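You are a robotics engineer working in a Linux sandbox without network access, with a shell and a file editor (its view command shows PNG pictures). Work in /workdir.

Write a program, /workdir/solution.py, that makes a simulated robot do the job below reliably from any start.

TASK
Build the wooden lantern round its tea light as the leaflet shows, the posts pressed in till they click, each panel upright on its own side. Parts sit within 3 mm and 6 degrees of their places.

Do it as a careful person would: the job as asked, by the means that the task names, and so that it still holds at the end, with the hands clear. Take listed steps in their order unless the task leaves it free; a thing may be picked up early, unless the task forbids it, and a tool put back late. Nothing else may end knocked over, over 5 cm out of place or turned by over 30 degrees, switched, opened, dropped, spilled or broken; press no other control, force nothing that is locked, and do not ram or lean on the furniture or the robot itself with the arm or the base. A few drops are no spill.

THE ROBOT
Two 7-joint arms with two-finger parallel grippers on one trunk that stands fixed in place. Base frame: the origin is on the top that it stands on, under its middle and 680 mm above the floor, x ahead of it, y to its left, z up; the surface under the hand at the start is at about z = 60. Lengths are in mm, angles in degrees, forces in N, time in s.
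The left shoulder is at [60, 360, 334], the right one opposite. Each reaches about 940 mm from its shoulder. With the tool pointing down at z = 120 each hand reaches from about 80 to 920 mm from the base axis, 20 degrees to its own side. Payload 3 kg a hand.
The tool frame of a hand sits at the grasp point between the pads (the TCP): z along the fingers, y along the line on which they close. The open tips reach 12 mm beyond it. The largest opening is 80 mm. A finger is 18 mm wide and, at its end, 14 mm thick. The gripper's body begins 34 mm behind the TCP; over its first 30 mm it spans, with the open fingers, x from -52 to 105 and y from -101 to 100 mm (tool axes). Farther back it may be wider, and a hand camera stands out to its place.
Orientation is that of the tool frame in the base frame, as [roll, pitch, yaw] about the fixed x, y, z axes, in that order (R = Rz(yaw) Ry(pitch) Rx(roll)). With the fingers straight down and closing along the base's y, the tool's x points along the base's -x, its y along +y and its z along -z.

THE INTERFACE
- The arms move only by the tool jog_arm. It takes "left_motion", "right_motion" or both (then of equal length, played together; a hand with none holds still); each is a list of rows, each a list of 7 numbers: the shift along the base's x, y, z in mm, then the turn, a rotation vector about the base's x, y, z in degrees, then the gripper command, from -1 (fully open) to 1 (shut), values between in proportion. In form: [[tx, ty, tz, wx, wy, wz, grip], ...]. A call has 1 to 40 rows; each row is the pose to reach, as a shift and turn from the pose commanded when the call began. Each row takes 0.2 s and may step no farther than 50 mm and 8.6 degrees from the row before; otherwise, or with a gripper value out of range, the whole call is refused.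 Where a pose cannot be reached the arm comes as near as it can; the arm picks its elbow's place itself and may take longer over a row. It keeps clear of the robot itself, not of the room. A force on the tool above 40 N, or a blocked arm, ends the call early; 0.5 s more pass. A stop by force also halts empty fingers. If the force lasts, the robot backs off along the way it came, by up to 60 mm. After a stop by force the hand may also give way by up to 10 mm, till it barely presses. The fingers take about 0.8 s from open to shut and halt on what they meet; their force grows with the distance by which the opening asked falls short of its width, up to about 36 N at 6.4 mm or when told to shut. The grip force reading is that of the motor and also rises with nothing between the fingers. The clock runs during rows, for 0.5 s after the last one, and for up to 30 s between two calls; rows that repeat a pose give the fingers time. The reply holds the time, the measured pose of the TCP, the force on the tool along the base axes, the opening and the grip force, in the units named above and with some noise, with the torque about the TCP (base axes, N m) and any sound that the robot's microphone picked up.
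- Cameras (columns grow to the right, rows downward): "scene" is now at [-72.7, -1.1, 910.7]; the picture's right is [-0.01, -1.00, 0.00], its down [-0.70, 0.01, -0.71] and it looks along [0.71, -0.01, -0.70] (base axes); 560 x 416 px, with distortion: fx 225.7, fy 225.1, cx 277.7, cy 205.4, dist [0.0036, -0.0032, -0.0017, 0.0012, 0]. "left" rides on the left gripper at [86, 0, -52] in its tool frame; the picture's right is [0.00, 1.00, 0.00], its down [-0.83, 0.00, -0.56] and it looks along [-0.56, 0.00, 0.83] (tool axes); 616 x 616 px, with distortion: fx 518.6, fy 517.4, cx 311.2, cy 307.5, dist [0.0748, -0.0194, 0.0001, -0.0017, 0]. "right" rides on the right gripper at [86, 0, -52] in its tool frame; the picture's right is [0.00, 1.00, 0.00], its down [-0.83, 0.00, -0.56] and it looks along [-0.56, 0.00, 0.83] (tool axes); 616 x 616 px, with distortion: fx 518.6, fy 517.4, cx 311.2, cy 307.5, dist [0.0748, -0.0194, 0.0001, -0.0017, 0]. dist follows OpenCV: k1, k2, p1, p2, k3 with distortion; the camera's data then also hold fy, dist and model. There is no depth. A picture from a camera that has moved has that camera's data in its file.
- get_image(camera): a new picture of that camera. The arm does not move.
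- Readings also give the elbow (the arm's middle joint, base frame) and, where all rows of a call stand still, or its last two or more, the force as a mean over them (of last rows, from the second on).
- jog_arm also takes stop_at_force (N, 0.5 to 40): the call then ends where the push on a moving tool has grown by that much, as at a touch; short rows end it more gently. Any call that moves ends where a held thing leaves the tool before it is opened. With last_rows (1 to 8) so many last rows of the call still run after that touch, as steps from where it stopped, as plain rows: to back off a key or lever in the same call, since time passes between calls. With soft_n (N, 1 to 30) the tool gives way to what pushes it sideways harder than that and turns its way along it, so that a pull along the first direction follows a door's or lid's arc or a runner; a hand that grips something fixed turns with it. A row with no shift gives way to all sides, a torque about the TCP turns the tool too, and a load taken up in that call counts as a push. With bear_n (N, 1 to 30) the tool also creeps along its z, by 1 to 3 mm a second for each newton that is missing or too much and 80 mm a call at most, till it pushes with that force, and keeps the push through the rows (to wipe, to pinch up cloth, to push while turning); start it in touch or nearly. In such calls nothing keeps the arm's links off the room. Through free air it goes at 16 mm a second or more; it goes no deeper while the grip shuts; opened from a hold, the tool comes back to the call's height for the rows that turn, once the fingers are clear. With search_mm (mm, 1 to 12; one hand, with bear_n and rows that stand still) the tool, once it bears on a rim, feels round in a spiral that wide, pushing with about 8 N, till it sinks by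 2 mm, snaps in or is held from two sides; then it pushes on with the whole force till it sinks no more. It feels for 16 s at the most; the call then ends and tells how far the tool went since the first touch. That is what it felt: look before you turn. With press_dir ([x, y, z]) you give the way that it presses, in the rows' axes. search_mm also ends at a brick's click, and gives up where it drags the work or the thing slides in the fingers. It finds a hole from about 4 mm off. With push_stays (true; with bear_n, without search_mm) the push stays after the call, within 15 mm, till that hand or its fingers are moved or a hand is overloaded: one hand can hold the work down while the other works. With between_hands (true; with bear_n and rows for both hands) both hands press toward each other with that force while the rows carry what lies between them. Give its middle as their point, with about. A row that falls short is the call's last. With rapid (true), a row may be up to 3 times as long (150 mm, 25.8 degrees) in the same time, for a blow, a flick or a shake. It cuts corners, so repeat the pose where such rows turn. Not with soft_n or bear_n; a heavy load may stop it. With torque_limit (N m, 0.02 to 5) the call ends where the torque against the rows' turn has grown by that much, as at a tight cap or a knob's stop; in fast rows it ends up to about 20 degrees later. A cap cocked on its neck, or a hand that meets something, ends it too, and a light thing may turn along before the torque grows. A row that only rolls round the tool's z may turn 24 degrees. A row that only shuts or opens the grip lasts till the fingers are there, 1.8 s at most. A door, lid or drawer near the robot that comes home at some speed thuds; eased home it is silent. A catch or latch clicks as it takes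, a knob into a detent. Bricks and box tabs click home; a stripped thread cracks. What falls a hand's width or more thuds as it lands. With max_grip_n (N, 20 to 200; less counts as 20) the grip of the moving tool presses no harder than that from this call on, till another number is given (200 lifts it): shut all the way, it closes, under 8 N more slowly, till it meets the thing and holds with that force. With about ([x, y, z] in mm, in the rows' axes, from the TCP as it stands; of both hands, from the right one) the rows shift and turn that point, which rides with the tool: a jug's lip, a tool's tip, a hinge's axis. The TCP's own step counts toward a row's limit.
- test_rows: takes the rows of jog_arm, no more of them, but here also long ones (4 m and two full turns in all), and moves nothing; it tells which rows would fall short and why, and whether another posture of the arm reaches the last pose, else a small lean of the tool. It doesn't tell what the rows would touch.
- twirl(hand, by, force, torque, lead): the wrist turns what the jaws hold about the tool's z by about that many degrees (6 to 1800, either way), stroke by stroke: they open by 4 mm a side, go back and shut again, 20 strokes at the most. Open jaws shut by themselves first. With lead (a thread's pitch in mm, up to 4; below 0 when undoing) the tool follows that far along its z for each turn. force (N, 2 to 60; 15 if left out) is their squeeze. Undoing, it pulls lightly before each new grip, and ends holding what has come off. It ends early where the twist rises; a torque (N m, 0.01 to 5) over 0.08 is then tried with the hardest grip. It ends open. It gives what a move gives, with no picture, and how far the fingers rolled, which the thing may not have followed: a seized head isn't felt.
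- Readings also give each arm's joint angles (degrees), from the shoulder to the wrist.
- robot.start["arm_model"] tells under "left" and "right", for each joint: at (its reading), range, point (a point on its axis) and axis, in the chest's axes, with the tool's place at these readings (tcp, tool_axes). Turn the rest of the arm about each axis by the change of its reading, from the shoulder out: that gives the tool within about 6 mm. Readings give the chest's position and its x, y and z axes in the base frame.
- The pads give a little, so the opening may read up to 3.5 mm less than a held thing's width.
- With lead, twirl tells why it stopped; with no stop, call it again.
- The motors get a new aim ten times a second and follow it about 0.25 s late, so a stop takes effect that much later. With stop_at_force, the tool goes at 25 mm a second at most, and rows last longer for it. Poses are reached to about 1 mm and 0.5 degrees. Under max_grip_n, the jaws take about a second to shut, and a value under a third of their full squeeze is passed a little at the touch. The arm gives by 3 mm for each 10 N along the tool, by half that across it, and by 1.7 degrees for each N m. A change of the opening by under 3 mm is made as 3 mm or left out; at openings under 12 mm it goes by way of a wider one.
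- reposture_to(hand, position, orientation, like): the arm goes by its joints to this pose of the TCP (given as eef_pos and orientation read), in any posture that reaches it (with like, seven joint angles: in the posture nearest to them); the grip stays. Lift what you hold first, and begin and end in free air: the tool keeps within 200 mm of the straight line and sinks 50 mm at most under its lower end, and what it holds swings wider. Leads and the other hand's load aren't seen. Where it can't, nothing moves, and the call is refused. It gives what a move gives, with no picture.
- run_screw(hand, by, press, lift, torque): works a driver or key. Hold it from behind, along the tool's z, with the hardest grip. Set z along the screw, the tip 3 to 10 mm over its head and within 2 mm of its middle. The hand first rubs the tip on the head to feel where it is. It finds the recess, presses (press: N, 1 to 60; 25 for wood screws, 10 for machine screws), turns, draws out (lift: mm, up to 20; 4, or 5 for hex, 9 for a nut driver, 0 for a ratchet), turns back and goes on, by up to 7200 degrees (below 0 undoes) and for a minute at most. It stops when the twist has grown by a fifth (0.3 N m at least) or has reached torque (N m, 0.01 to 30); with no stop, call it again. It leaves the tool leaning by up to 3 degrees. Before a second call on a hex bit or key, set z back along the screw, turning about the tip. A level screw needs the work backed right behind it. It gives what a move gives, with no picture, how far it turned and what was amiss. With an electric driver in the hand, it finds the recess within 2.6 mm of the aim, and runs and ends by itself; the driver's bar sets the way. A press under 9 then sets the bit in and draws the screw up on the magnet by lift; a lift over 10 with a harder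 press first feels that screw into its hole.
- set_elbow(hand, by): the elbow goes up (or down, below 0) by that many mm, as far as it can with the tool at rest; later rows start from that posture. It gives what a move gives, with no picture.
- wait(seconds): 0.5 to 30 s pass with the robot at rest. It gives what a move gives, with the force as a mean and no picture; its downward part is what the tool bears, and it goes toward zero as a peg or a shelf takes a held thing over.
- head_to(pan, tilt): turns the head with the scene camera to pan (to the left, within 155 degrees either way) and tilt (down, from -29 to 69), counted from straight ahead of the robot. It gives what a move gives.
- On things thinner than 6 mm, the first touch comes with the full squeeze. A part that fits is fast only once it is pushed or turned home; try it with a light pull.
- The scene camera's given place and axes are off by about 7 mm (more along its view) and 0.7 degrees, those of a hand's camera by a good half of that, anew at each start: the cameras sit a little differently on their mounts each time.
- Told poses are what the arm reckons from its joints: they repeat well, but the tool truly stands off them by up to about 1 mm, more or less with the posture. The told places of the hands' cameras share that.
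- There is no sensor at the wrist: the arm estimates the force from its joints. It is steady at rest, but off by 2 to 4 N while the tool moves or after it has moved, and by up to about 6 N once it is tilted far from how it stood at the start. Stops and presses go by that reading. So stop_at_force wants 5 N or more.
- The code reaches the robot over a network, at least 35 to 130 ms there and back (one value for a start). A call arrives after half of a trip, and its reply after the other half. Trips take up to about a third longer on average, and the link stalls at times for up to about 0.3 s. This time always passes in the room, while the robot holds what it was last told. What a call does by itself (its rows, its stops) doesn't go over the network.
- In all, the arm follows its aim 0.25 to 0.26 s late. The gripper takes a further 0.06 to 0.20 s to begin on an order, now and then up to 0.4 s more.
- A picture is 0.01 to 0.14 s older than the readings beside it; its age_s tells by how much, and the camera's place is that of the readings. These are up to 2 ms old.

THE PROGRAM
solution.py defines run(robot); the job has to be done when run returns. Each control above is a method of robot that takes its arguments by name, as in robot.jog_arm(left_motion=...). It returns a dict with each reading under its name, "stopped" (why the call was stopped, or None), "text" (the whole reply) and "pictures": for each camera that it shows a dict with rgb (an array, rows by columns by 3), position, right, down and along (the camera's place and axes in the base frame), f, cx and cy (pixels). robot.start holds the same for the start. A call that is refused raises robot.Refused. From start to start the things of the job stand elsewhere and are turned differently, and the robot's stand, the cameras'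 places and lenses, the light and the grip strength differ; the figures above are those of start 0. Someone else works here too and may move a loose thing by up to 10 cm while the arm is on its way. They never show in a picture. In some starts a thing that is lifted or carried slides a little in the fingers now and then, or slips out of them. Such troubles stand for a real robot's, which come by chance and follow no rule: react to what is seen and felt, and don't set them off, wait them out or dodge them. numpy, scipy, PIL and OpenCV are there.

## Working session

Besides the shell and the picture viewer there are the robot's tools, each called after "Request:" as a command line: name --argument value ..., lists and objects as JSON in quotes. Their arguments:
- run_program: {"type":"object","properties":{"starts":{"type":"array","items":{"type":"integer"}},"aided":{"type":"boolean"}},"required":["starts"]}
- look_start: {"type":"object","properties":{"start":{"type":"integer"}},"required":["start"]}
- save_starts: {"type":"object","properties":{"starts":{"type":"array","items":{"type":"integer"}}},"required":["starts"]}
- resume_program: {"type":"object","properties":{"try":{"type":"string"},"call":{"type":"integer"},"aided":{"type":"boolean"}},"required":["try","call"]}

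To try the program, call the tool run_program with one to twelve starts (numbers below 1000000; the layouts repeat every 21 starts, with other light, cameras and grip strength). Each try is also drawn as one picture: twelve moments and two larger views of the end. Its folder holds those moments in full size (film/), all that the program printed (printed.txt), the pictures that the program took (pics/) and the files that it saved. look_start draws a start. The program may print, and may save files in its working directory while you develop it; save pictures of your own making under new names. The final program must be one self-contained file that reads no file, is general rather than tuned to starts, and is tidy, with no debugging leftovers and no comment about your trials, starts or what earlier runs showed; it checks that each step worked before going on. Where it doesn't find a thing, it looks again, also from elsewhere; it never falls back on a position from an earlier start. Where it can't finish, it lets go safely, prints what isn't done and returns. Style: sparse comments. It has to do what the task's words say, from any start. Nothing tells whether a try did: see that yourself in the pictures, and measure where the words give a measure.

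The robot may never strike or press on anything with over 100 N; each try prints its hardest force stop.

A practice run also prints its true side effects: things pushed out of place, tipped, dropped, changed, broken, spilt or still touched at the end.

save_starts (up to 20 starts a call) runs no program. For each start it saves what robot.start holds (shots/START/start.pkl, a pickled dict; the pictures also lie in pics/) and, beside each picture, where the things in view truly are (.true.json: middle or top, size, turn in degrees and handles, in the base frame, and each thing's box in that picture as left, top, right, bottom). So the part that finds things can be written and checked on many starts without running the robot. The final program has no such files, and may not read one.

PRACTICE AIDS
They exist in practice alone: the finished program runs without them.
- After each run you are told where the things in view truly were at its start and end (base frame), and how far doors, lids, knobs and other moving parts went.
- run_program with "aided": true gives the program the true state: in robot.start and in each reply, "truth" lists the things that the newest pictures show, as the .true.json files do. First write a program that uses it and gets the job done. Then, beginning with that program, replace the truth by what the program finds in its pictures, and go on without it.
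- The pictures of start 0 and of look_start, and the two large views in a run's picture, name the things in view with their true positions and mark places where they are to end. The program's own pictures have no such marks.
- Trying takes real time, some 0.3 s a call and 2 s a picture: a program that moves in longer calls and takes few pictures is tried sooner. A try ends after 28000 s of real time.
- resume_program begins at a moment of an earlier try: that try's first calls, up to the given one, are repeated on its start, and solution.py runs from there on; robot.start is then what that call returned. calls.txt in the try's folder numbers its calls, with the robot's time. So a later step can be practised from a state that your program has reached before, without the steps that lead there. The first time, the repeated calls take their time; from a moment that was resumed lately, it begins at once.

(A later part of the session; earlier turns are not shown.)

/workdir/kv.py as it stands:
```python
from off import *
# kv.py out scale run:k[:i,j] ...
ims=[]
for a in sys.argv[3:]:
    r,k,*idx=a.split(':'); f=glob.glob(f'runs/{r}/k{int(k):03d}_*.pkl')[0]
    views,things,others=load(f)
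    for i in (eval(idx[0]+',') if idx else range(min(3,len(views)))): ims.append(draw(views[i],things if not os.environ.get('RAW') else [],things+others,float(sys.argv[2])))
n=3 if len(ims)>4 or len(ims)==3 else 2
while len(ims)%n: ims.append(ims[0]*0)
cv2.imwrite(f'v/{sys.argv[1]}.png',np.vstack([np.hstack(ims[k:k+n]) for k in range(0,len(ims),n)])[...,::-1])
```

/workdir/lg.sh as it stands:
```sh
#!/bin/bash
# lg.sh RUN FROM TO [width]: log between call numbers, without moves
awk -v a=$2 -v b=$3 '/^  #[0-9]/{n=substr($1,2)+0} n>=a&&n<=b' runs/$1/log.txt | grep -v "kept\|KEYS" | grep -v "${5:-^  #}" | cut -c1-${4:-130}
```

Request:
run_program --starts '[9,14,17,19,20,6]' --aided true

```text
start 9: the program ran to its end; ended at 943 s after 630 calls; force stops 0; side effects: none; picture: runs/018_start9/film.png
truly, at the start (base frame, mm): lantern base middle [235.0, -38.0, 6.0], turned 94.0 degrees; battery tea light middle [390.0, -72.0, 18.0], turned 71.0 degrees; fir panel middle [435.0, -213.0, 49.0], turned -90.0 degrees; house panel middle [435.0, -317.0, 49.0], turned -90.0 degrees; star panel middle [406.0, 246.0, 49.0], turned -91.0 degrees; heart panel middle [404.0, 142.0, 49.0], turned -91.0 degrees; lantern roof middle [195.0, -225.0, 17.0], turned 81.0 degrees; corner post middle [230.0, 184.0, 58.0], turned -54.0 degrees; corner post middle [278.0, 220.0, 58.0], turned -54.0 degrees; corner post middle [265.0, 136.0, 58.0], turned -54.0 degrees; corner post middle [314.0, 172.0, 58.0], turned -54.0 degrees; leaflet middle [606.0, -181.0, 133.0], turned -89.0 degrees; panel holder middle [405.0, 194.0, 11.0], turned -91.0 degrees; letter t type middle [355.0, 360.0, 12.0], turned -97.0 degrees; panel holder middle [435.0, -265.0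, 11.0], turned -90.0 degrees; brass heart middle [367.0, 420.0, 12.0], turned -86.0 degrees
truly, at the end (base frame, mm): lantern base middle [238.0, -38.0, 6.0], turned 95.0 degrees; fir panel middle [196.0, -41.0, 57.0], turned 95.0 degrees; lantern roof middle [237.0, -38.0, 119.0], turned -175.0 degrees; corner post middle [192.0, 1.0, 57.0], turned -86.0 degrees; corner post middle [276.0, 7.0, 57.0], turned -85.0 degrees; corner post middle [199.0, -83.0, 57.0], turned 5.0 degrees; corner post middle [283.0, -76.0, 57.0], turned 5.0 degrees; leaflet middle [544.0, 600.0, 133.0], turned -90.0 degrees
Trying again: the post slipped out of the fingers.
Trying again: the fir slipped out of the fingers.
Trying again: the roof slipped out of the fingers.
The lantern is built.

start 14: the program ran to its end; ended at 1580 s after 994 calls; force stops 1, the hardest at 40 N; side effects: none; picture: runs/018_start14/film.png
truly, at the start (base frame, mm): lantern base middle [338.0, -58.0, 6.0], turned 176.0 degrees; battery tea light middle [130.0, -29.0, 18.0], turned -132.0 degrees; fir panel middle [445.0, -196.0, 49.0], turned -90.0 degrees; house panel middle [445.0, -300.0, 49.0], turned -90.0 degrees; star panel middle [379.0, 193.0, 49.0], turned -111.0 degrees; heart panel middle [342.0, 95.0, 49.0], turned -111.0 degrees; lantern roof middle [232.0, -268.0, 17.0], turned -25.0 degrees; corner post middle [132.0, 121.0, 58.0], turned -74.0 degrees; corner post middle [189.0, 137.0, 58.0], turned -74.0 degrees; corner post middle [148.0, 63.0, 58.0], turned -74.0 degrees; corner post middle [206.0, 79.0, 58.0], turned -74.0 degrees; panel holder middle [445.0, -248.0, 11.0], turned -90.0 degrees; leaflet middle [594.0, -88.0, 133.0], turned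 -91.0 degrees; panel holder middle [360.0, 144.0, 11.0], turned -111.0 degrees; letter t type middle [355.0, 360.0, 12.0], turned -97.0 degrees; brass heart middle [367.0, 420.0, 12.0], turned -86.0 degrees
truly, at the end (base frame, mm): lantern base middle [335.0, -50.0, 6.0], turned 161.0 degrees; battery tea light middle [334.0, -50.0, 25.0], turned -121.0 degrees; fir panel middle [295.0, -37.0, 57.0], turned -109.0 degrees; house panel middle [321.0, -90.0, 57.0], turned 161.0 degrees; star panel middle [348.0, -9.0, 57.0], turned 160.0 degrees; heart panel middle [375.0, -63.0, 57.0], turned 71.0 degrees; lantern roof middle [234.0, -268.0, 17.0], turned -24.0 degrees; corner post middle [308.0, 4.0, 57.0], turned -18.0 degrees; corner post middle [282.0, -76.0, 57.0], turned -19.0 degrees; corner post middle [388.0, -24.0, 57.0], turned -109.0 degrees; corner post middle [361.0, -103.0, 57.0], turned -109.0 degrees; leaflet middle [544.0, 600.0, 133.0], turned -90.0 degrees
Trying again: the tea light slipped out of the fingers.
Trying again: the post slipped out of the fingers.
Trying again: the fir slipped out of the fingers.
Trying again: the house slipped out of the fingers.
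Trying again: the roof slipped out of the fingers.
Trying again: the roof did not go all the way down.
Trying again: the roof did not go all the way down.
Trying again: the roof did not go all the way down.
Trying again: the roof did not go all the way down.
Trying again: the roof did not go all the way down.
Trying again: the roof did not go all the way down.
Trying again: the roof did not go all the way down.
Trying again: the roof did not go all the way down.
Trying again: the roof did not go all the way down.
Trying again: the roof did not go all the way down.
Trying again: the roof did not go all the way down.
Trying again: the roof did not go all the way down.
Trying again: the roof did not go all the way down.
Not done: roof.

start 17: the program ran to its end; ended at 3196 s after 1555 calls; force stops 0; side effects: none; picture: runs/018_start17/film.png
truly, at the start (base frame, mm): lantern base middle [856.0, 55.0, 66.0], turned 142.0 degrees; battery tea light middle [644.0, 31.0, 78.0], turned 56.0 degrees; fir panel middle [631.0, 144.0, 109.0], turned 86.0 degrees; house panel middle [638.0, 248.0, 109.0], turned 86.0 degrees; star panel middle [632.0, -233.0, 109.0], turned 91.0 degrees; heart panel middle [630.0, -129.0, 109.0], turned 91.0 degrees; lantern roof middle [835.0, 289.0, 77.0], turned -99.0 degrees; corner post middle [787.0, -173.0, 118.0], turned 106.0 degrees; corner post middle [730.0, -191.0, 118.0], turned 106.0 degrees; corner post middle [770.0, -116.0, 118.0], turned 106.0 degrees; corner post middle [713.0, -133.0, 118.0], turned 106.0 degrees; panel holder middle [634.0, 196.0, 71.0], turned 86.0 degrees; panel holder middle [631.0, -181.0, 71.0], turned 91.0 degrees; leaflet middle [469.0, 12.0, 193.0], turned 93.0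 degrees; post holder middle [750.0, -153.0, 71.0], turned 106.0 degrees; letter t type middle [695.0, -410.0, 72.0], turned 83.0 degrees
truly, at the end (base frame, mm): lantern base middle [715.0, -2.0, 66.0], turned 108.0 degrees; battery tea light middle [714.0, -2.0, 85.0], turned 109.0 degrees; fir panel middle [631.0, 144.0, 109.0], turned 86.0 degrees; house panel middle [638.0, 248.0, 109.0], turned 86.0 degrees; star panel middle [632.0, -233.0, 109.0], turned 91.0 degrees; heart panel middle [630.0, -129.0, 109.0], turned 91.0 degrees; lantern roof middle [835.0, 289.0, 77.0], turned -99.0 degrees; corner post middle [735.0, -41.0, 81.0], turned -45.0 degrees; corner post middle [688.0, -55.0, 117.0], turned -162.0 degrees; corner post middle [742.0, 51.0, 117.0], turned 108.0 degrees; corner post middle [768.0, -28.0, 117.0], turned 108.0 degrees; leaflet middle [506.0, -650.0, 193.0], turned 90.0 degrees
Trying again: the tea light slipped out of the fingers.
Trying again: the post slipped out of the fingers.
Trying again: the post slipped out of the fingers.
Trying again: the post is not where it was.
Trying again: the post is not where it was.
Trying again: the post is not where it was.
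Trying again: the post is not where it was.
Trying again: the post is not where it was.
Trying again: neither arm can fit the post.
Trying again: the post was not found.
Trying again: the post is not where it was.
Trying again: neither arm can fit the post.
Trying again: neither arm can fit the post.
Trying again: the post was not found.
Trying again: neither arm can fit the post.
Trying again: neither arm can fit the post.
Trying again: neither arm can fit the post.
Trying again: the post was not found.
Not done: post, fir, house, star, heart, roof.

start 19: the program ran to its end; ended at 1926 s after 1084 calls; force stops 0; side effects: none; picture: runs/018_start19/film.png
truly, at the start (base frame, mm): lantern base middle [196.0, -96.0, 6.0], turned -61.0 degrees; battery tea light middle [367.0, -149.0, 18.0], turned 1.0 degrees; fir panel middle [435.0, -257.0, 49.0], turned -88.0 degrees; house panel middle [439.0, -361.0, 49.0], turned -88.0 degrees; star panel middle [371.0, 215.0, 49.0], turned -75.0 degrees; heart panel middle [399.0, 114.0, 49.0], turned -75.0 degrees; lantern roof middle [281.0, -273.0, 17.0], turned -47.0 degrees; corner post middle [136.0, 120.0, 58.0], turned -53.0 degrees; corner post middle [184.0, 156.0, 58.0], turned -53.0 degrees; corner post middle [173.0, 72.0, 58.0], turned -53.0 degrees; corner post middle [220.0, 109.0, 58.0], turned -53.0 degrees; leaflet middle [600.0, -51.0, 133.0], turned -87.0 degrees; panel holder middle [385.0, 164.0, 11.0], turned -75.0 degrees; panel holder middle [437.0, -309.0, 11.0], turned -88.0 degrees; letter t type middle [355.0, 360.0, 12.0], turned -97.0 degrees; brass heart middle [367.0, 420.0, 12.0], turned -86.0 degrees
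truly, at the end (base frame, mm): lantern base middle [216.0, -12.0, 6.0], turned -56.0 degrees; fir panel middle [181.0, -35.0, 57.0], turned 124.0 degrees; lantern roof middle [215.0, -12.0, 119.0], turned 34.0 degrees; corner post middle [274.0, -23.0, 57.0], turned 33.0 degrees; corner post middle [157.0, 0.0, 57.0], turned -56.0 degrees; corner post middle [227.0, 47.0, 57.0], turned -56.0 degrees; corner post middle [204.0, -70.0, 57.0], turned 34.0 degrees; leaflet middle [544.0, 600.0, 133.0], turned -90.0 degrees
Trying again: the tea light slipped out of the fingers.
Trying again: the post slipped out of the fingers.
Trying again: the fir slipped out of the fingers.
Trying again: the fir is not where it was.
Trying again: the roof slipped out of the fingers.
The lantern is built.

start 20: the program ran to its end; ended at 4466 s after 1952 calls; force stops 0; side effects: none; picture: runs/018_start20/film.png
truly, at the start (base frame, mm): lantern base middle [851.0, -40.0, 66.0], turned 44.0 degrees; battery tea light middle [815.0, 112.0, 78.0], turned -16.0 degrees; fir panel middle [635.0, 216.0, 109.0], turned 101.0 degrees; house panel middle [615.0, 318.0, 109.0], turned 101.0 degrees; star panel middle [602.0, -190.0, 109.0], turned 89.0 degrees; heart panel middle [604.0, -86.0, 109.0], turned 89.0 degrees; lantern roof middle [831.0, 254.0, 77.0], turned 157.0 degrees; corner post middle [782.0, -239.0, 118.0], turned 86.0 degrees; corner post middle [722.0, -235.0, 118.0], turned 86.0 degrees; corner post middle [787.0, -179.0, 118.0], turned 86.0 degrees; corner post middle [727.0, -175.0, 118.0], turned 86.0 degrees; leaflet middle [506.0, -650.0, 193.0], turned 90.0 degrees; leaflet middle [448.0, 30.0, 193.0], turned 93.0 degrees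; panel holder middle [625.0, 267.0, 71.0], turned 101.0 degrees; foiled travel journal middle [485.0, -940.0, 67.0], turned 94.0 degrees; panel holder middle [603.0, -138.0, 71.0], turned 89.0 degrees
truly, at the end (base frame, mm): lantern base middle [694.0, -1.0, 66.0], turned 41.0 degrees; fir panel middle [725.0, 28.0, 117.0], turned 131.0 degrees; house panel middle [666.0, 31.0, 117.0], turned -139.0 degrees; star panel middle [722.0, -32.0, 117.0], turned 41.0 degrees; heart panel middle [662.0, -29.0, 117.0], turned 131.0 degrees; lantern roof middle [836.0, 243.0, 79.0], turned 144.0 degrees; corner post middle [689.0, -60.0, 117.0], turned 131.0 degrees; corner post middle [753.0, -5.0, 117.0], turned 131.0 degrees; corner post middle [634.0, 3.0, 117.0], turned 131.0 degrees; corner post middle [698.0, 59.0, 117.0], turned -49.0 degrees; leaflet middle [506.0, -650.0, 193.0], turned 90.0 degrees
Trying again: the post slipped out of the fingers.
Trying again: the post is not where it was.
Trying again: the post slipped out of the fingers.
Trying again: the house slipped out of the fingers.
Trying again: the roof slipped out of the fingers.
Trying again: the roof was not found.
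Trying again: the roof was not found.
Trying again: neither arm can fit the roof.
Trying again: the roof was not found.
Trying again: the roof was not found.
Trying again: the roof was not found.
Trying again: the roof was not found.
Trying again: the roof was not found.
Trying again: the roof was not found.
Trying again: the roof was not found.
Trying again: the roof was not found.
Trying again: the roof was not found.
Not done: roof.

start 6: the program ran to its end; ended at 883 s after 616 calls; force stops 0; side effects: none; picture: runs/018_start6/film.png
truly, at the start (base frame, mm): lantern base middle [291.0, -85.0, 6.0], turned -44.0 degrees; battery tea light middle [416.0, -6.0, 18.0], turned -106.0 degrees; fir panel middle [423.0, -249.0, 49.0], turned -94.0 degrees; house panel middle [416.0, -353.0, 49.0], turned -94.0 degrees; star panel middle [341.0, 224.0, 49.0], turned -84.0 degrees; heart panel middle [352.0, 120.0, 49.0], turned -84.0 degrees; lantern roof middle [259.0, -265.0, 17.0], turned -110.0 degrees; corner post middle [131.0, 176.0, 58.0], turned -80.0 degrees; corner post middle [190.0, 186.0, 58.0], turned -80.0 degrees; corner post middle [141.0, 117.0, 58.0], turned -80.0 degrees; corner post middle [200.0, 127.0, 58.0], turned -80.0 degrees; leaflet middle [592.0, -143.0, 133.0], turned -88.0 degrees; panel holder middle [346.0, 172.0, 11.0], turned -84.0 degrees; panel holder middle [419.0, -301.0, 11.0], turned -94.0 degrees; letter t type middle [355.0, 360.0, 12.0], turned -97.0 degrees; brass heart middle [367.0, 420.0, 12.0], turned -86.0 degrees
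truly, at the end (base frame, mm): lantern base middle [157.0, -5.0, 6.0], turned -46.0 degrees; star panel middle [128.0, 25.0, 57.0], turned 45.0 degrees; lantern roof middle [158.0, -6.0, 119.0], turned -46.0 degrees; corner post middle [158.0, 54.0, 57.0], turned -45.0 degrees; corner post middle [217.0, -6.0, 57.0], turned 44.0 degrees; corner post middle [98.0, -5.0, 57.0], turned -46.0 degrees; corner post middle [157.0, -65.0, 57.0], turned -46.0 degrees; leaflet middle [544.0, 600.0, 133.0], turned -90.0 degrees
Trying again: the tea light slipped out of the fingers.
Trying again: the house slipped out of the fingers.
The lantern is built.
```

```bash
cd /workdir; python st.py 018 | cut -c1-700; grep -n "TROUBLE\|INJ\|=== slide" runs/018_start14/log.txt | cut -c1-140 | head -12; grep -n "^before\|^entry\|^search\|^seated" runs/018_start14/log.txt | tail -8 | cut -c1-140
```

```text
start6 teL1 INJ [#61 SLIP rz150] teL1r poR3 poR3 poR2 s poR5 fiL0 hoL2 INJ [#363 SLIP rz236] SLIDE hoR29r HAND stR7 heR2 roL3 cpu 125 | The lantern is built.
start9 teL1 poL3 poR2 INJ [#137 SLIP rz239] poL1r poR1 poR1 s fiL1 INJ [#313 SLIP rz238] fiL25r HAND hoL2 stR1 heR1 roL2 INJ [#554 SLIP rz182] roL9r cpu 144 | The lantern is built.
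start14 teL4 INJ [#61 SLIP rz155] teL1r poR2 poR1 s poR3 poR3 INJ [#275 SLIP rz225] poR13r HAND TOP fiL1 INJ [#393 SLIP rz226] fiL1r hoL1 INJ [#478 SLIP rz231] hoL21r HAND stR1 heR1 roL2 INJ [#674 SLIP rz180] roL0r s [#728 roof did not go all way down] s [#748 roof did not go all way down] s [#770 roof did not go all way down] s [#811 roof did not go all way down] s [#833 roof did not go all way down] s [#855 roof did not go all way down] s [#896 roof did not go all way down] s [#918 roof did not go all way down] s [#960 roof did not go all way down] s [#982 roof did not go all way down] cpu 201 | Not done: roof.
start17 SLIDE teL2 INJ [#93 SLIP rz212] teL19r HAND s SLIDE poR1 [#232 SLIP rz278] poL23r HAND poR1 poR1 INJ [#378 SLIP rz293] SLIDE poR16r [#440 post is not where it was] SLIDE poL16r [#525 post is not where it was] SLIDE poR22r [#615 post is not where it was] SLIDE poL28r [#678 post is not where it was] SLIDE poL15r [#750 post is not where it was] poL8 SLIDE [#856 neither arm can fit post] [#936 post was not found] SLIDE poL14r [#1016 post is not where it was] SLIDE [#1082 neither arm can fit post] SLIDE [#1138 neither arm can fit post] [#1220 post was not found] [#1279 neither arm can fit post] SLIDE [#1374 neither arm can fit post] SLIDE [#1458 neither arm can fit post] [#1551 post was n
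start19 teL1 INJ [#61 SLIP rz155] teL1r SLIDE poR1 INJ [#175 SLIP rz228] poR16r HAND poR1 poR2 poL5 fiL0 INJ [#415 SLIP rz230] SLIDE SLIDE [#471 fir is not where it was] SLIDE SLIDE SLIDE SLIDE SLIDE SLIDE SLIDE SLIDE fiR23r HAND hoR3 stR1 heR1 roL1 INJ [#1022 SLIP rz168] roL1r cpu 649 | The lantern is built.
start20 SLIDE teL2 poR1 s poR1 INJ [#186 SLIP rz285] SLIDE poR14r [#249 post is not where it was] poR25r HAND poR2 INJ [#360 SLIP rz282] poL1r poR2 fiL1 hoL0 INJ [#531 SLIP rz283] hoL16r HAND stL3 heL0 roL2 INJ [#719 SLIP rz226] SLIDE [#865 roof was not found] SLIDE [#1096 neither arm can fit roof] [#1185 roof was not found] cpu 1792 | Not done: roof.
129:INJECTED tea light [307.3  -63.14 153.17]
132:!!! TROUBLE the tea light slipped out of the fingers
482:INJECTED post [220.42  66.15 189.78]
485:!!! TROUBLE the post slipped out of the fingers
667:INJECTED fir [ 348.82 -110.44  188.86]
670:!!! TROUBLE the fir slipped out of the fingers
780:INJECTED house [ 412.39 -249.43  193.26]
783:!!! TROUBLE the house slipped out of the fingers
1079:INJECTED roof [339.67 -60.64 173.53]
1088:!!! TROUBLE the roof slipped out of the fingers
1182:!!! TROUBLE the roof did not go all the way down
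1250:!!! TROUBLE the roof did not go all the way down
1914:before [ -0.37  -0.46 -11.01  -0.03  -0.03   0.07]
1923:entry 2.80 7.81 [-1.1  0.5  4.4]
1937:searched 4.11 [-1.7 -2.9  6.3]
1940:seated 4.01 [-2.8  0.7 19. ] 0
1995:before [  0.16  -0.65 -10.68   0.22   0.15  -0.33]
2002:entry 2.50 7.17 [-2.1  0.8  4.9]
2016:searched 4.15 [-6.7  2.2 10.1]
2021:seated 3.98 [-6.7  3.3 22.3] 0
```

```bash
cd /workdir && sed -n 1079,1183p runs/018_start14/log.txt | grep -v "rep . \|review\|KEYS\|TRUE \(panel\|post h\|leaf\|letter\|brass\)" | cut -c1-150 | tail -62
```

```text
  #709 t1120.5 jog l [0. 0. 0. 0. 0. 0. 1.] -> [340.7 -61.6 130.9] F [-1.   1.5  1.4] w 23.80 30.90  
      TRUE fir panel 297 -57 57 -93 0
  #710 t1122.1 jog l [ 0.  0. 50.  0.  0.  0.  1.] -> [339.9 -61.1 180.1] F [-1.5  0.7 -3. ] w 23.80 31.20  
      TRUE lantern roof 339 -60 173 -95 4
      TRUE lantern roof 339 -60 161 -95 2
   kept k099_place
track lantern 0.61 356 [-1.59  1.25  0.47  0.03 -0.08  0.77] [337.99 -59.61  -0.18] -3.87
load [ 0.11 -0.61  0.29  0.6   0.17 -0.26] (0.61, 97) or [ 0.92  0.12  1.36  0.2   2.48 -0.21] (0.37, 100)
  #714 t1126.0 jog l [ -1.25   1.81 -18.08   0.59  -0.37   0.66   1.  ] -> [339.5 -58.7 150.4] F [-2.5  1.   1. ] w 23.80 30.80  
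      TRUE lantern roof 339 -58 143 -94 1
   kept k100_place
track lantern 0.60 271 [ 0.36 -0.13  0.26 -0.02 -0.11 -0.11] [338.35 -59.73   0.08] -3.98
load [ 0.1  -0.04 -0.14  0.31  0.03  0.15] (0.65, 96) or [ 0.1  -0.06 -0.15  0.29  0.03  0.14] (0.65, 96)
  #717 t1128.8 jog l [ -0.85  -0.37 -12.76   0.53   0.1   -0.29   1.  ] -> [338.4 -58.8 138. ] F [-1.8  0.3  0.3] w 23.80 30.90  
      TRUE lantern roof 338 -59 130 -94 1
  #718 t1129.6 jog l [ 0.25 -0.27 -0.26 -0.1  -0.26  0.2   1.  ] -> [338.1 -59.9 137.6] F [-2.   0.3  0.2] w 23.80 31.10  
  #719 t1130.5 jog l [0.55 0.83 0.14 0.04 0.23 0.2  1.  ] -> [338.2 -58.8 137.3] F [-2.  -0.1  0.1] w 23.80 31.00  
      TRUE lantern roof 338 -58 130 -94 1
   kept k101_place
track lantern 0.59 243 [-0.15 -0.02  0.33 -0.04 -0.1  -0.24] [338.2  -59.75   0.41] -4.22
load [0.01 0.09 0.04 0.2  0.02 0.03] (0.69, 95) or [0.   0.06 0.04 0.17 0.   0.01] (0.69, 95)
  #722 t1134.3 jog l [-0.02 -0.28  0.81  0.06 -0.39 -0.51  1.  ] -> [338.1 -58.8 138.1] F [-1.8  0.4 -0.4] w 23.50 31.10  
      TRUE lantern roof 338 -58 131 -94 1
before [  0.14  -0.3  -10.99   0.19   0.1   -0.01]
  #723 t1135.1 jog l [-0. -0. -2.  0.  0.  0.  1.] -> [338.3 -58.8 136.7] F [-1.6  0.2  0.4] w 23.50 30.70  
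      TRUE lantern roof 338 -58 129 -94 1
  #724 t1136.0 jog l [-0. -0. -2.  0.  0.  0.  1.] -> [338.2 -58.9 134.8] F [-1.6  0.4  1.2] w 23.50 31.20  
      TRUE lantern roof 338 -58 127 -94 1
  #725 t1136.8 jog l [-0. -0. -2.  0.  0.  0.  1.] -> [338.3 -59.1 134.5] F [-1.5  0.7  5. ] w 23.50 31.00  
      TRUE fir panel 296 -57 57 -93 0
      TRUE lantern roof 338 -59 127 -94 1
entry 2.40 7.39 [-1.5  0.7  5. ]
  #726 t1153.6 jog l [0. 0. 0. 0. 0. 0. 1.] -> [344.7 -60.9 130.9] F [1.1 6.3 7.6] w 23.20 30.90  
    TEXT the left tool went since the first touch: [6.2, -2.1, -3.4]
      TRUE lantern base 343 -59 6 175 0
      TRUE battery tea light 342 -61 25 -108 0
      TRUE fir panel 300 -56 57 -93 0
      TRUE house panel 339 -102 57 175 0
      TRUE star panel 346 -18 57 176 1
      TRUE heart panel 384 -63 57 85 0
      TRUE lantern roof 344 -61 123 -94 5
      TRUE corner post 303 -14 57 -7 179
      TRUE corner post 297 -98 57 -5 0
      TRUE corner post 388 -21 57 -95 0
      TRUE corner post 381 -105 57 -95 0
searched 3.80 [1.1 6.3 7.6]
  #727 t1155.0 jog l [-0.  -0.  -5.3  0.   0.   0.   1. ] -> [344.9 -61.7 131.1] F [-1.5 10.8 19.5] w 23.20 31.20  
      TRUE lantern base 343 -60 6 175 0
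      TRUE fir panel 300 -57 57 -93 0
      TRUE heart panel 384 -64 57 85 0
      TRUE corner post 303 -15 57 -7 179
      TRUE corner post 388 -22 57 -95 0
seated 4.00 [-1.5 10.8 19.5] 0
  #728 t1155.9 jog l [0.  0.  7.4 0.  0.  0.  1. ] -> [344.4 -61.5 131.2] F [1.  3.1 2.7] w 23.20 31.20  
      TRUE lantern base 342 -60 6 175 0
      TRUE house panel 338 -102 57 175 0
      TRUE star panel 346 -18 57 176 0
      TRUE lantern roof 343 -61 123 -94 5
      TRUE corner post 302 -15 57 -7 179
      TRUE corner post 381 -106 57 -95 0
!!! TROUBLE the roof did not go all the way down
  #729 t1157.1 jog l [ 0.    0.   34.95  0.    0.    0.    1.  ] -> [343.2 -61.3 165.2] F [-1.1  0.9 -2.3] w 23.20 30.90  
```

```bash
cd /workdir && sed -n 482,620p runs/018_start14/log.txt | grep -v "^  #\|review\|KEYS\|TRUE [^c]" | cut -c1-130 | grep -v "TRUE corner post .* 57 " | head -40; k=$(sed -n 482,520p runs/018_start14/log.txt | grep -o "k[0-9]*_close" | head -1 | tr -dc 0-9); python kv.py a 0.8 018_start14:$((10#$k)):0,1,2
```

```text
INJECTED post [220.42  66.15 189.78]
      TRUE corner post 220 66 74 -83 1
!!! TROUBLE the post slipped out of the fingers
      TRUE corner post 222 66 74 -83 1
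      TRUE corner post 221 66 74 -83 0
   kept k038_round
   find post 0.61 [220.85  65.34  73.71] [-0.   -0.01 -1.  ] -76.87
   find post 0.62 [221.52  65.66  73.97] [-0. -0. -1.] -81.48
   ends (0.62, 0.61) 1.00 0.68 [221.52  65.66  73.75]
   kept k039_close
=== plan post 12.74 right None [ 69.13  -5.42  -0.01 143.92   0.37  41.69 -29.62] [ 0.  0. 20.] [-0.  0.  1.] 18 RESCUE
   kept k040_pick
track post 0.74 104 [ 0.49 -0.17 -0.08 -0.17  0.23  0.15] [222.24  65.57 126.41] -81.36
   kept k041_pick
track post 0.73 104 [-0.    0.25  0.15 -0.08 -0.1  -0.27] [222.23  65.82 126.56] -81.63
   kept k042_pick
track post 0.72 104 [-0.01 -0.08 -0.05 -0.18 -0.11  0.33] [222.22  65.73 126.51] -81.30
      TRUE corner post 221 66 124 -82 0
      TRUE corner post 221 65 192 -82 0
=== hand over 13.14 left [ 0.  0. 89.] [ 0.  0. -1.] [ 14.03  12.45  -5.85 144.88  97.27  87.6  -59.71] [  18.04   13.25   -6.48  
      TRUE corner post 370 -51 256 -96 42
      TRUE corner post 458 -45 217 174 91
load [ 0.01 -0.01  0.26  0.17 -0.1   0.  ] (0.77, 70) or [-0.49  0.    0.56  0.19  0.27  0.  ] (0.76, 70)
   kept k043_pick
track post 0.63 81 [ 1.86 -6.5  -1.42  0.42 -0.45  2.94] [ 460.23 -104.95  215.17] 173.16
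      TRUE corner post 457 -45 217 174 91
   kept k044_pick
track post 0.60 79 [0.96 1.51 0.28 0.1  0.07 0.78] [ 461.19 -103.44  215.45] 173.26
      TRUE corner post 458 -45 217 174 91
   kept k045_pick
track post 0.62 77 [ 0.21 -0.36 -0.   -0.01 -1.45  0.14] [ 461.39 -103.79  215.45] 171.89
      TRUE corner post 458 -45 217 174 91
      TRUE corner post 458 -45 217 173 91
      TRUE corner post 458 -45 217 172 91
      TRUE corner post 458 -45 217 171 91
      TRUE corner post 457 -45 217 170 91
      TRUE corner post 458 -45 257 170 91
      TRUE corner post 299 -15 189 -4 176
   kept k046_place
track lantern 0.83 416 [ 0.58  0.8  -0.05  0.1  -0.3   0.12] [338.24 -59.92  -0.29] -3.99
```

View /workdir/v/a.png

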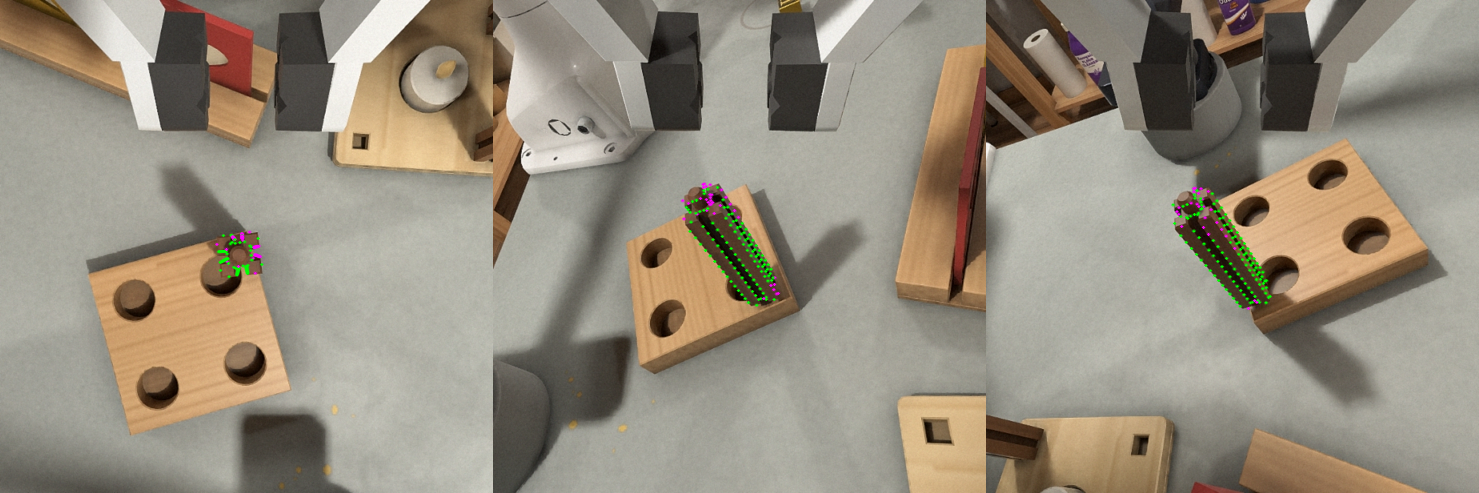

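```bash
cd /workdir && ./lg.sh 018_start17 378 620 135 '^  #\|review\|TRUE [^c]\|TRUE corner post .* 11[78] \|track lantern' | awk '!/TRUE/{if(p)print p; p=""; print; next}{p=$0}' | head -64
```

```text
      TRUE corner post 699 -15 81 -52 90
!!! TROUBLE the post slipped out of the fingers
   find post 0.73 [699.11 -14.04  80.4 ] [ 0.41 -0.91  0.  ] 24.95
   find post 0.76 [699.04 -14.46  80.33] [ 0.41 -0.91 -0.  ] -17.32
   ends (0.76, 0.80) 1.00 0.83 [699.09 -14.58  80.31]
=== slide lantern left 4.78 [179.9   58.47   0.     0.     0.     0.  ] [ 0.5   0.   -0.87] [712.82  18.71  64.05]
      TRUE corner post 879 45 81 -24 90
   find lantern 0.79 [838.5   59.84 113.91] [-0. -0.  1.] -26.25
=== plan post 15.93 right None [ 25.33  53.96  27.39  63.72 -50.24  83.39 -55.58] [-3.46  0.   76.  ] [ 0.87  0.   -0.5 ] 18 RESCUE
track post 0.00 92 [ 0.02 -0.03 -0.02 -0.06  0.16  0.03] [720.66 -62.48  80.41] -135.32
!!! TROUBLE the post is not where it was
   find post 0.29 [ 610.04 -117.6   125.47] [ 0.26 -0.41 -0.87] -63.00
   ends (0.24, 0.24) 0.47 0.07 [ 610.2  -121.69  125.57]
   find post 0.57 [859.04  59.84 107.35] [-0.09 -0.57  0.82] 83.65
   find post 0.57 [880.94  46.77  80.53] [ 0.41 -0.91 -0.01] -150.19
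   find post 0.42 [862.01  52.63 101.01] [-0.1  -0.7   0.71] 89.65
   ends (0.59, 0.63) 1.00 0.73 [881.1   46.14  80.53]
=== slide lantern left 5.66 [-182.03  -61.49    0.      0.      0.      0.  ] [ 0.5  -0.   -0.87] [894.89  79.    63.59]
      TRUE corner post 697 -16 81 -24 90
   find lantern 0.79 [656.08  -1.64 114.05] [-0. -0.  1.] -26.20
   find lantern 0.43 [618.03 -74.83 114.31] [-0.  0.  1.] -28.48
=== plan post 15.61 left None [-0.41 46.86 16.59 84.24 49.31 29.96 81.08] [-5.66  0.   94.66] [ 0.71  0.   -0.71] 18 RESCUE
track post 0.00 108 [ 0.21 -0.01 -0.15  0.56 -1.12 -0.02] [902.97  -1.69  80.02] 28.44
!!! TROUBLE the post is not where it was
   find post 0.46 [628.57  61.23 116.28] [-0.04 -0.1   0.99] -27.25
   find post 0.27 [999.48 -12.4  189.25] [-0.01 -1.    0.  ] 179.26
   find post 0.37 [689.27   1.62  93.54] [-0.09 -0.15  0.99] -67.56
   ends (0.39, 0.35) 1.00 0.33 [689.32   1.54  93.45]
   find post 0.33 [1042.76  -30.44  170.99] [ 0.02 -1.   -0.02] -178.00
   ends (0.34, 0.35) 1.00 0.45 [1042.61  -30.01  171.08]
   find post 0.35 [722.07 -33.29 103.33] [-0.32 -0.51 -0.8 ] 172.17
   find post 0.76 [698.22 -15.32  80.55] [-0.41  0.91  0.  ] -147.06
   ends (0.78, 0.72) 1.00 0.76 [698.28 -15.21  80.52]
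=== slide lantern left 4.07 [150.39  45.     0.     0.     0.     0.  ] [ 0.34  0.   -0.94] [712.38  17.51  63.64]
      TRUE corner post 848 29 81 -24 90
   find lantern 0.81 [806.62  44.   114.32] [-0. -0.  1.] -26.23
   find lantern 0.41 [769.45 -31.41 114.23] [-0. -0.  1.] -26.22
=== plan post 21.86 right None [ 11.9   46.4   31.79  77.11 -40.32  69.12 -61.24] [ 0.  0. 56.] [-0.97  0.   -0.26] 18 RESCUE
track post 0.02 95 [-0.03 -0.03  0.06 -0.1   0.08  0.16] [719.92 -63.12  80.51] -154.12
!!! TROUBLE the post is not where it was
```

```bash
cd /workdir && ./lg.sh 018_start19 415 800 135 '^  #\|review\|TRUE [^f]\|track\|find\|ends' | awk '!/TRUE/{if(p)print p; p=""; print; next}{p=$0}' | head -30; echo; ./lg.sh 018_start20 719 870 135 '^  #\|review\|TRUE [^l]\|TRUE le\|base\|track' | awk '!/TRUE/{if(p)print p; p=""; print; next}{p=$0}' | head -24; grep -o "k[0-9]*_close" runs/018_start19/log.txt | tr '\n' ' '; sed -n '/INJECTED roof/,$p' runs/018_start20/log.txt | grep -o "k[0-9]*_\(close\|round\)" | head -12 | tr '\n' ' '
```

```text
      TRUE fir panel 430 -121 9 -9 85
!!! TROUBLE the fir slipped out of the fingers
=== slide lantern left 0.25 [-120.07   46.1     0.      0.      0.      0.  ] [ 0.  0. -1.] [ 353.36 -100.05    3.85]
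      TRUE fir panel 423 -121 2 -4 90
=== slide fir left 0.01 [-34.56  20.26   0.     0.     0.     0.  ] [ 0.  0. -1.] [ 402.   -116.     13.59]
!!! TROUBLE the fir is not where it was
=== slide lantern left 0.99 [-45.51 -30.78   0.     0.     0.     0.  ] [ 0.    0.17 -0.98] [233.97 -53.17   3.89]
=== slide fir left 0.14 [-27.62  50.55   0.     0.     0.     0.  ] [ 0.  0. -1.] [454.   -94.     3.75]
      TRUE fir panel 407 -92 2 -4 90
=== slide lantern left 1.12 [15.33 15.48  0.    0.    0.    0.  ] [ 0.  0. -1.] [258.19 -38.85   3.68]
=== slide fir left 0.11 [ 3.23 50.68  0.    0.    0.    0.  ] [ 0.  0. -1.] [ 381.   -127.      3.32]
      TRUE fir panel 409 -57 2 -4 90
=== slide lantern left 1.48 [-44.39 -29.18   0.     0.     0.     0.  ] [ 0.  0. -1.] [272.96 -23.99   3.62]
=== slide fir left 0.13 [-28.42 -13.5    0.     0.     0.     0.  ] [ 0.  0. -1.] [406.   -95.     3.46]
      TRUE fir panel 387 -68 2 -4 90
=== slide lantern right 0.77 [44.55 29.71  0.    0.    0.    0.  ] [-0.17  0.   -0.98] [182.94  17.68   3.73]
=== slide fir left 0.10 [23.27 27.38  0.    0.    0.    0.  ] [ 0.  0. -1.] [ 408.   -107.      3.19]

      TRUE lantern roof 790 198 120 131 74
!!! TROUBLE the roof slipped out of the fingers
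   find roof 0.76 [790.37 198.09 120.17] [0.72 0.64 0.28] 131.37
   find roof 0.73 [790.16 198.42 120.01] [0.72 0.63 0.28] 131.34
   ends (0.73) 1.00 0.71 [790.15 198.42 120.  ]
=== slide roof left 0.58 [ 98.8 130.4   0.    0.    0.    0. ] [ 0.  0. -1.] [741.   222.   171.57]
      TRUE lantern roof 836 243 79 144 151
   find roof 0.34 [741.14 440.86 101.95] [-0.8  -0.47 -0.37] -58.27
   ends (0.26) 0.12 0.01 [741.67 440.77 101.37]
   find roof 0.47 [836.57 243.06  77.97] [ 0.28  0.39 -0.88] 144.07
   find roof 0.42 [860.05 568.6  184.07] [-0.03  0.09  1.  ] 1.49
   ends (0.54) 0.39 0.11 [836.16 242.74  77.89]
   ends (0.27) 0.11 0.01 [859.91 569.94 186.94]
   find roof 0.79 [894.83 391.72 118.49] [-0.    0.89  0.45] 178.66
   find roof 0.52 [587.06 278.4   97.04] [-0.89 -0.16 -0.43] -79.19
   find roof 0.51 [ 289.52 -536.02   74.77] [ 0.53  0.06 -0.84] 89.35
   find roof 0.42 [ 293.15 -574.     81.61] [ 0.58  0.1  -0.81] 88.76
   find roof 0.39 [611.32 224.13 114.75] [0.88 0.17 0.45] 99.43
   find roof 0.36 [594.84 239.72  96.33] [-0.88 -0.16 -0.44] -79.12
   find roof 0.31 [777.72 172.25  82.15] [ 0.04 -0.02  1.  ] 136.49
   ends (0.27) 0.14 0.01 [898.09 393.92 113.69]
   ends (0.35) 1.00 0.04 [588.73 279.5   92.55]
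   find roof 0.75 [ 311.09 -609.63  120.32] [ 0.98 -0.   -0.18] 89.94
   ends (0.77) 0.39 0.21 [ 311.14 -609.12  120.8 ]
k006_close k022_close k058_close k065_close k074_close k083_close k092_close k101_close k137_close k100_round k101_close k105_round k106_close k107_round k108_close k109_close k110_round k111_close k112_close k113_close k114_round 
```

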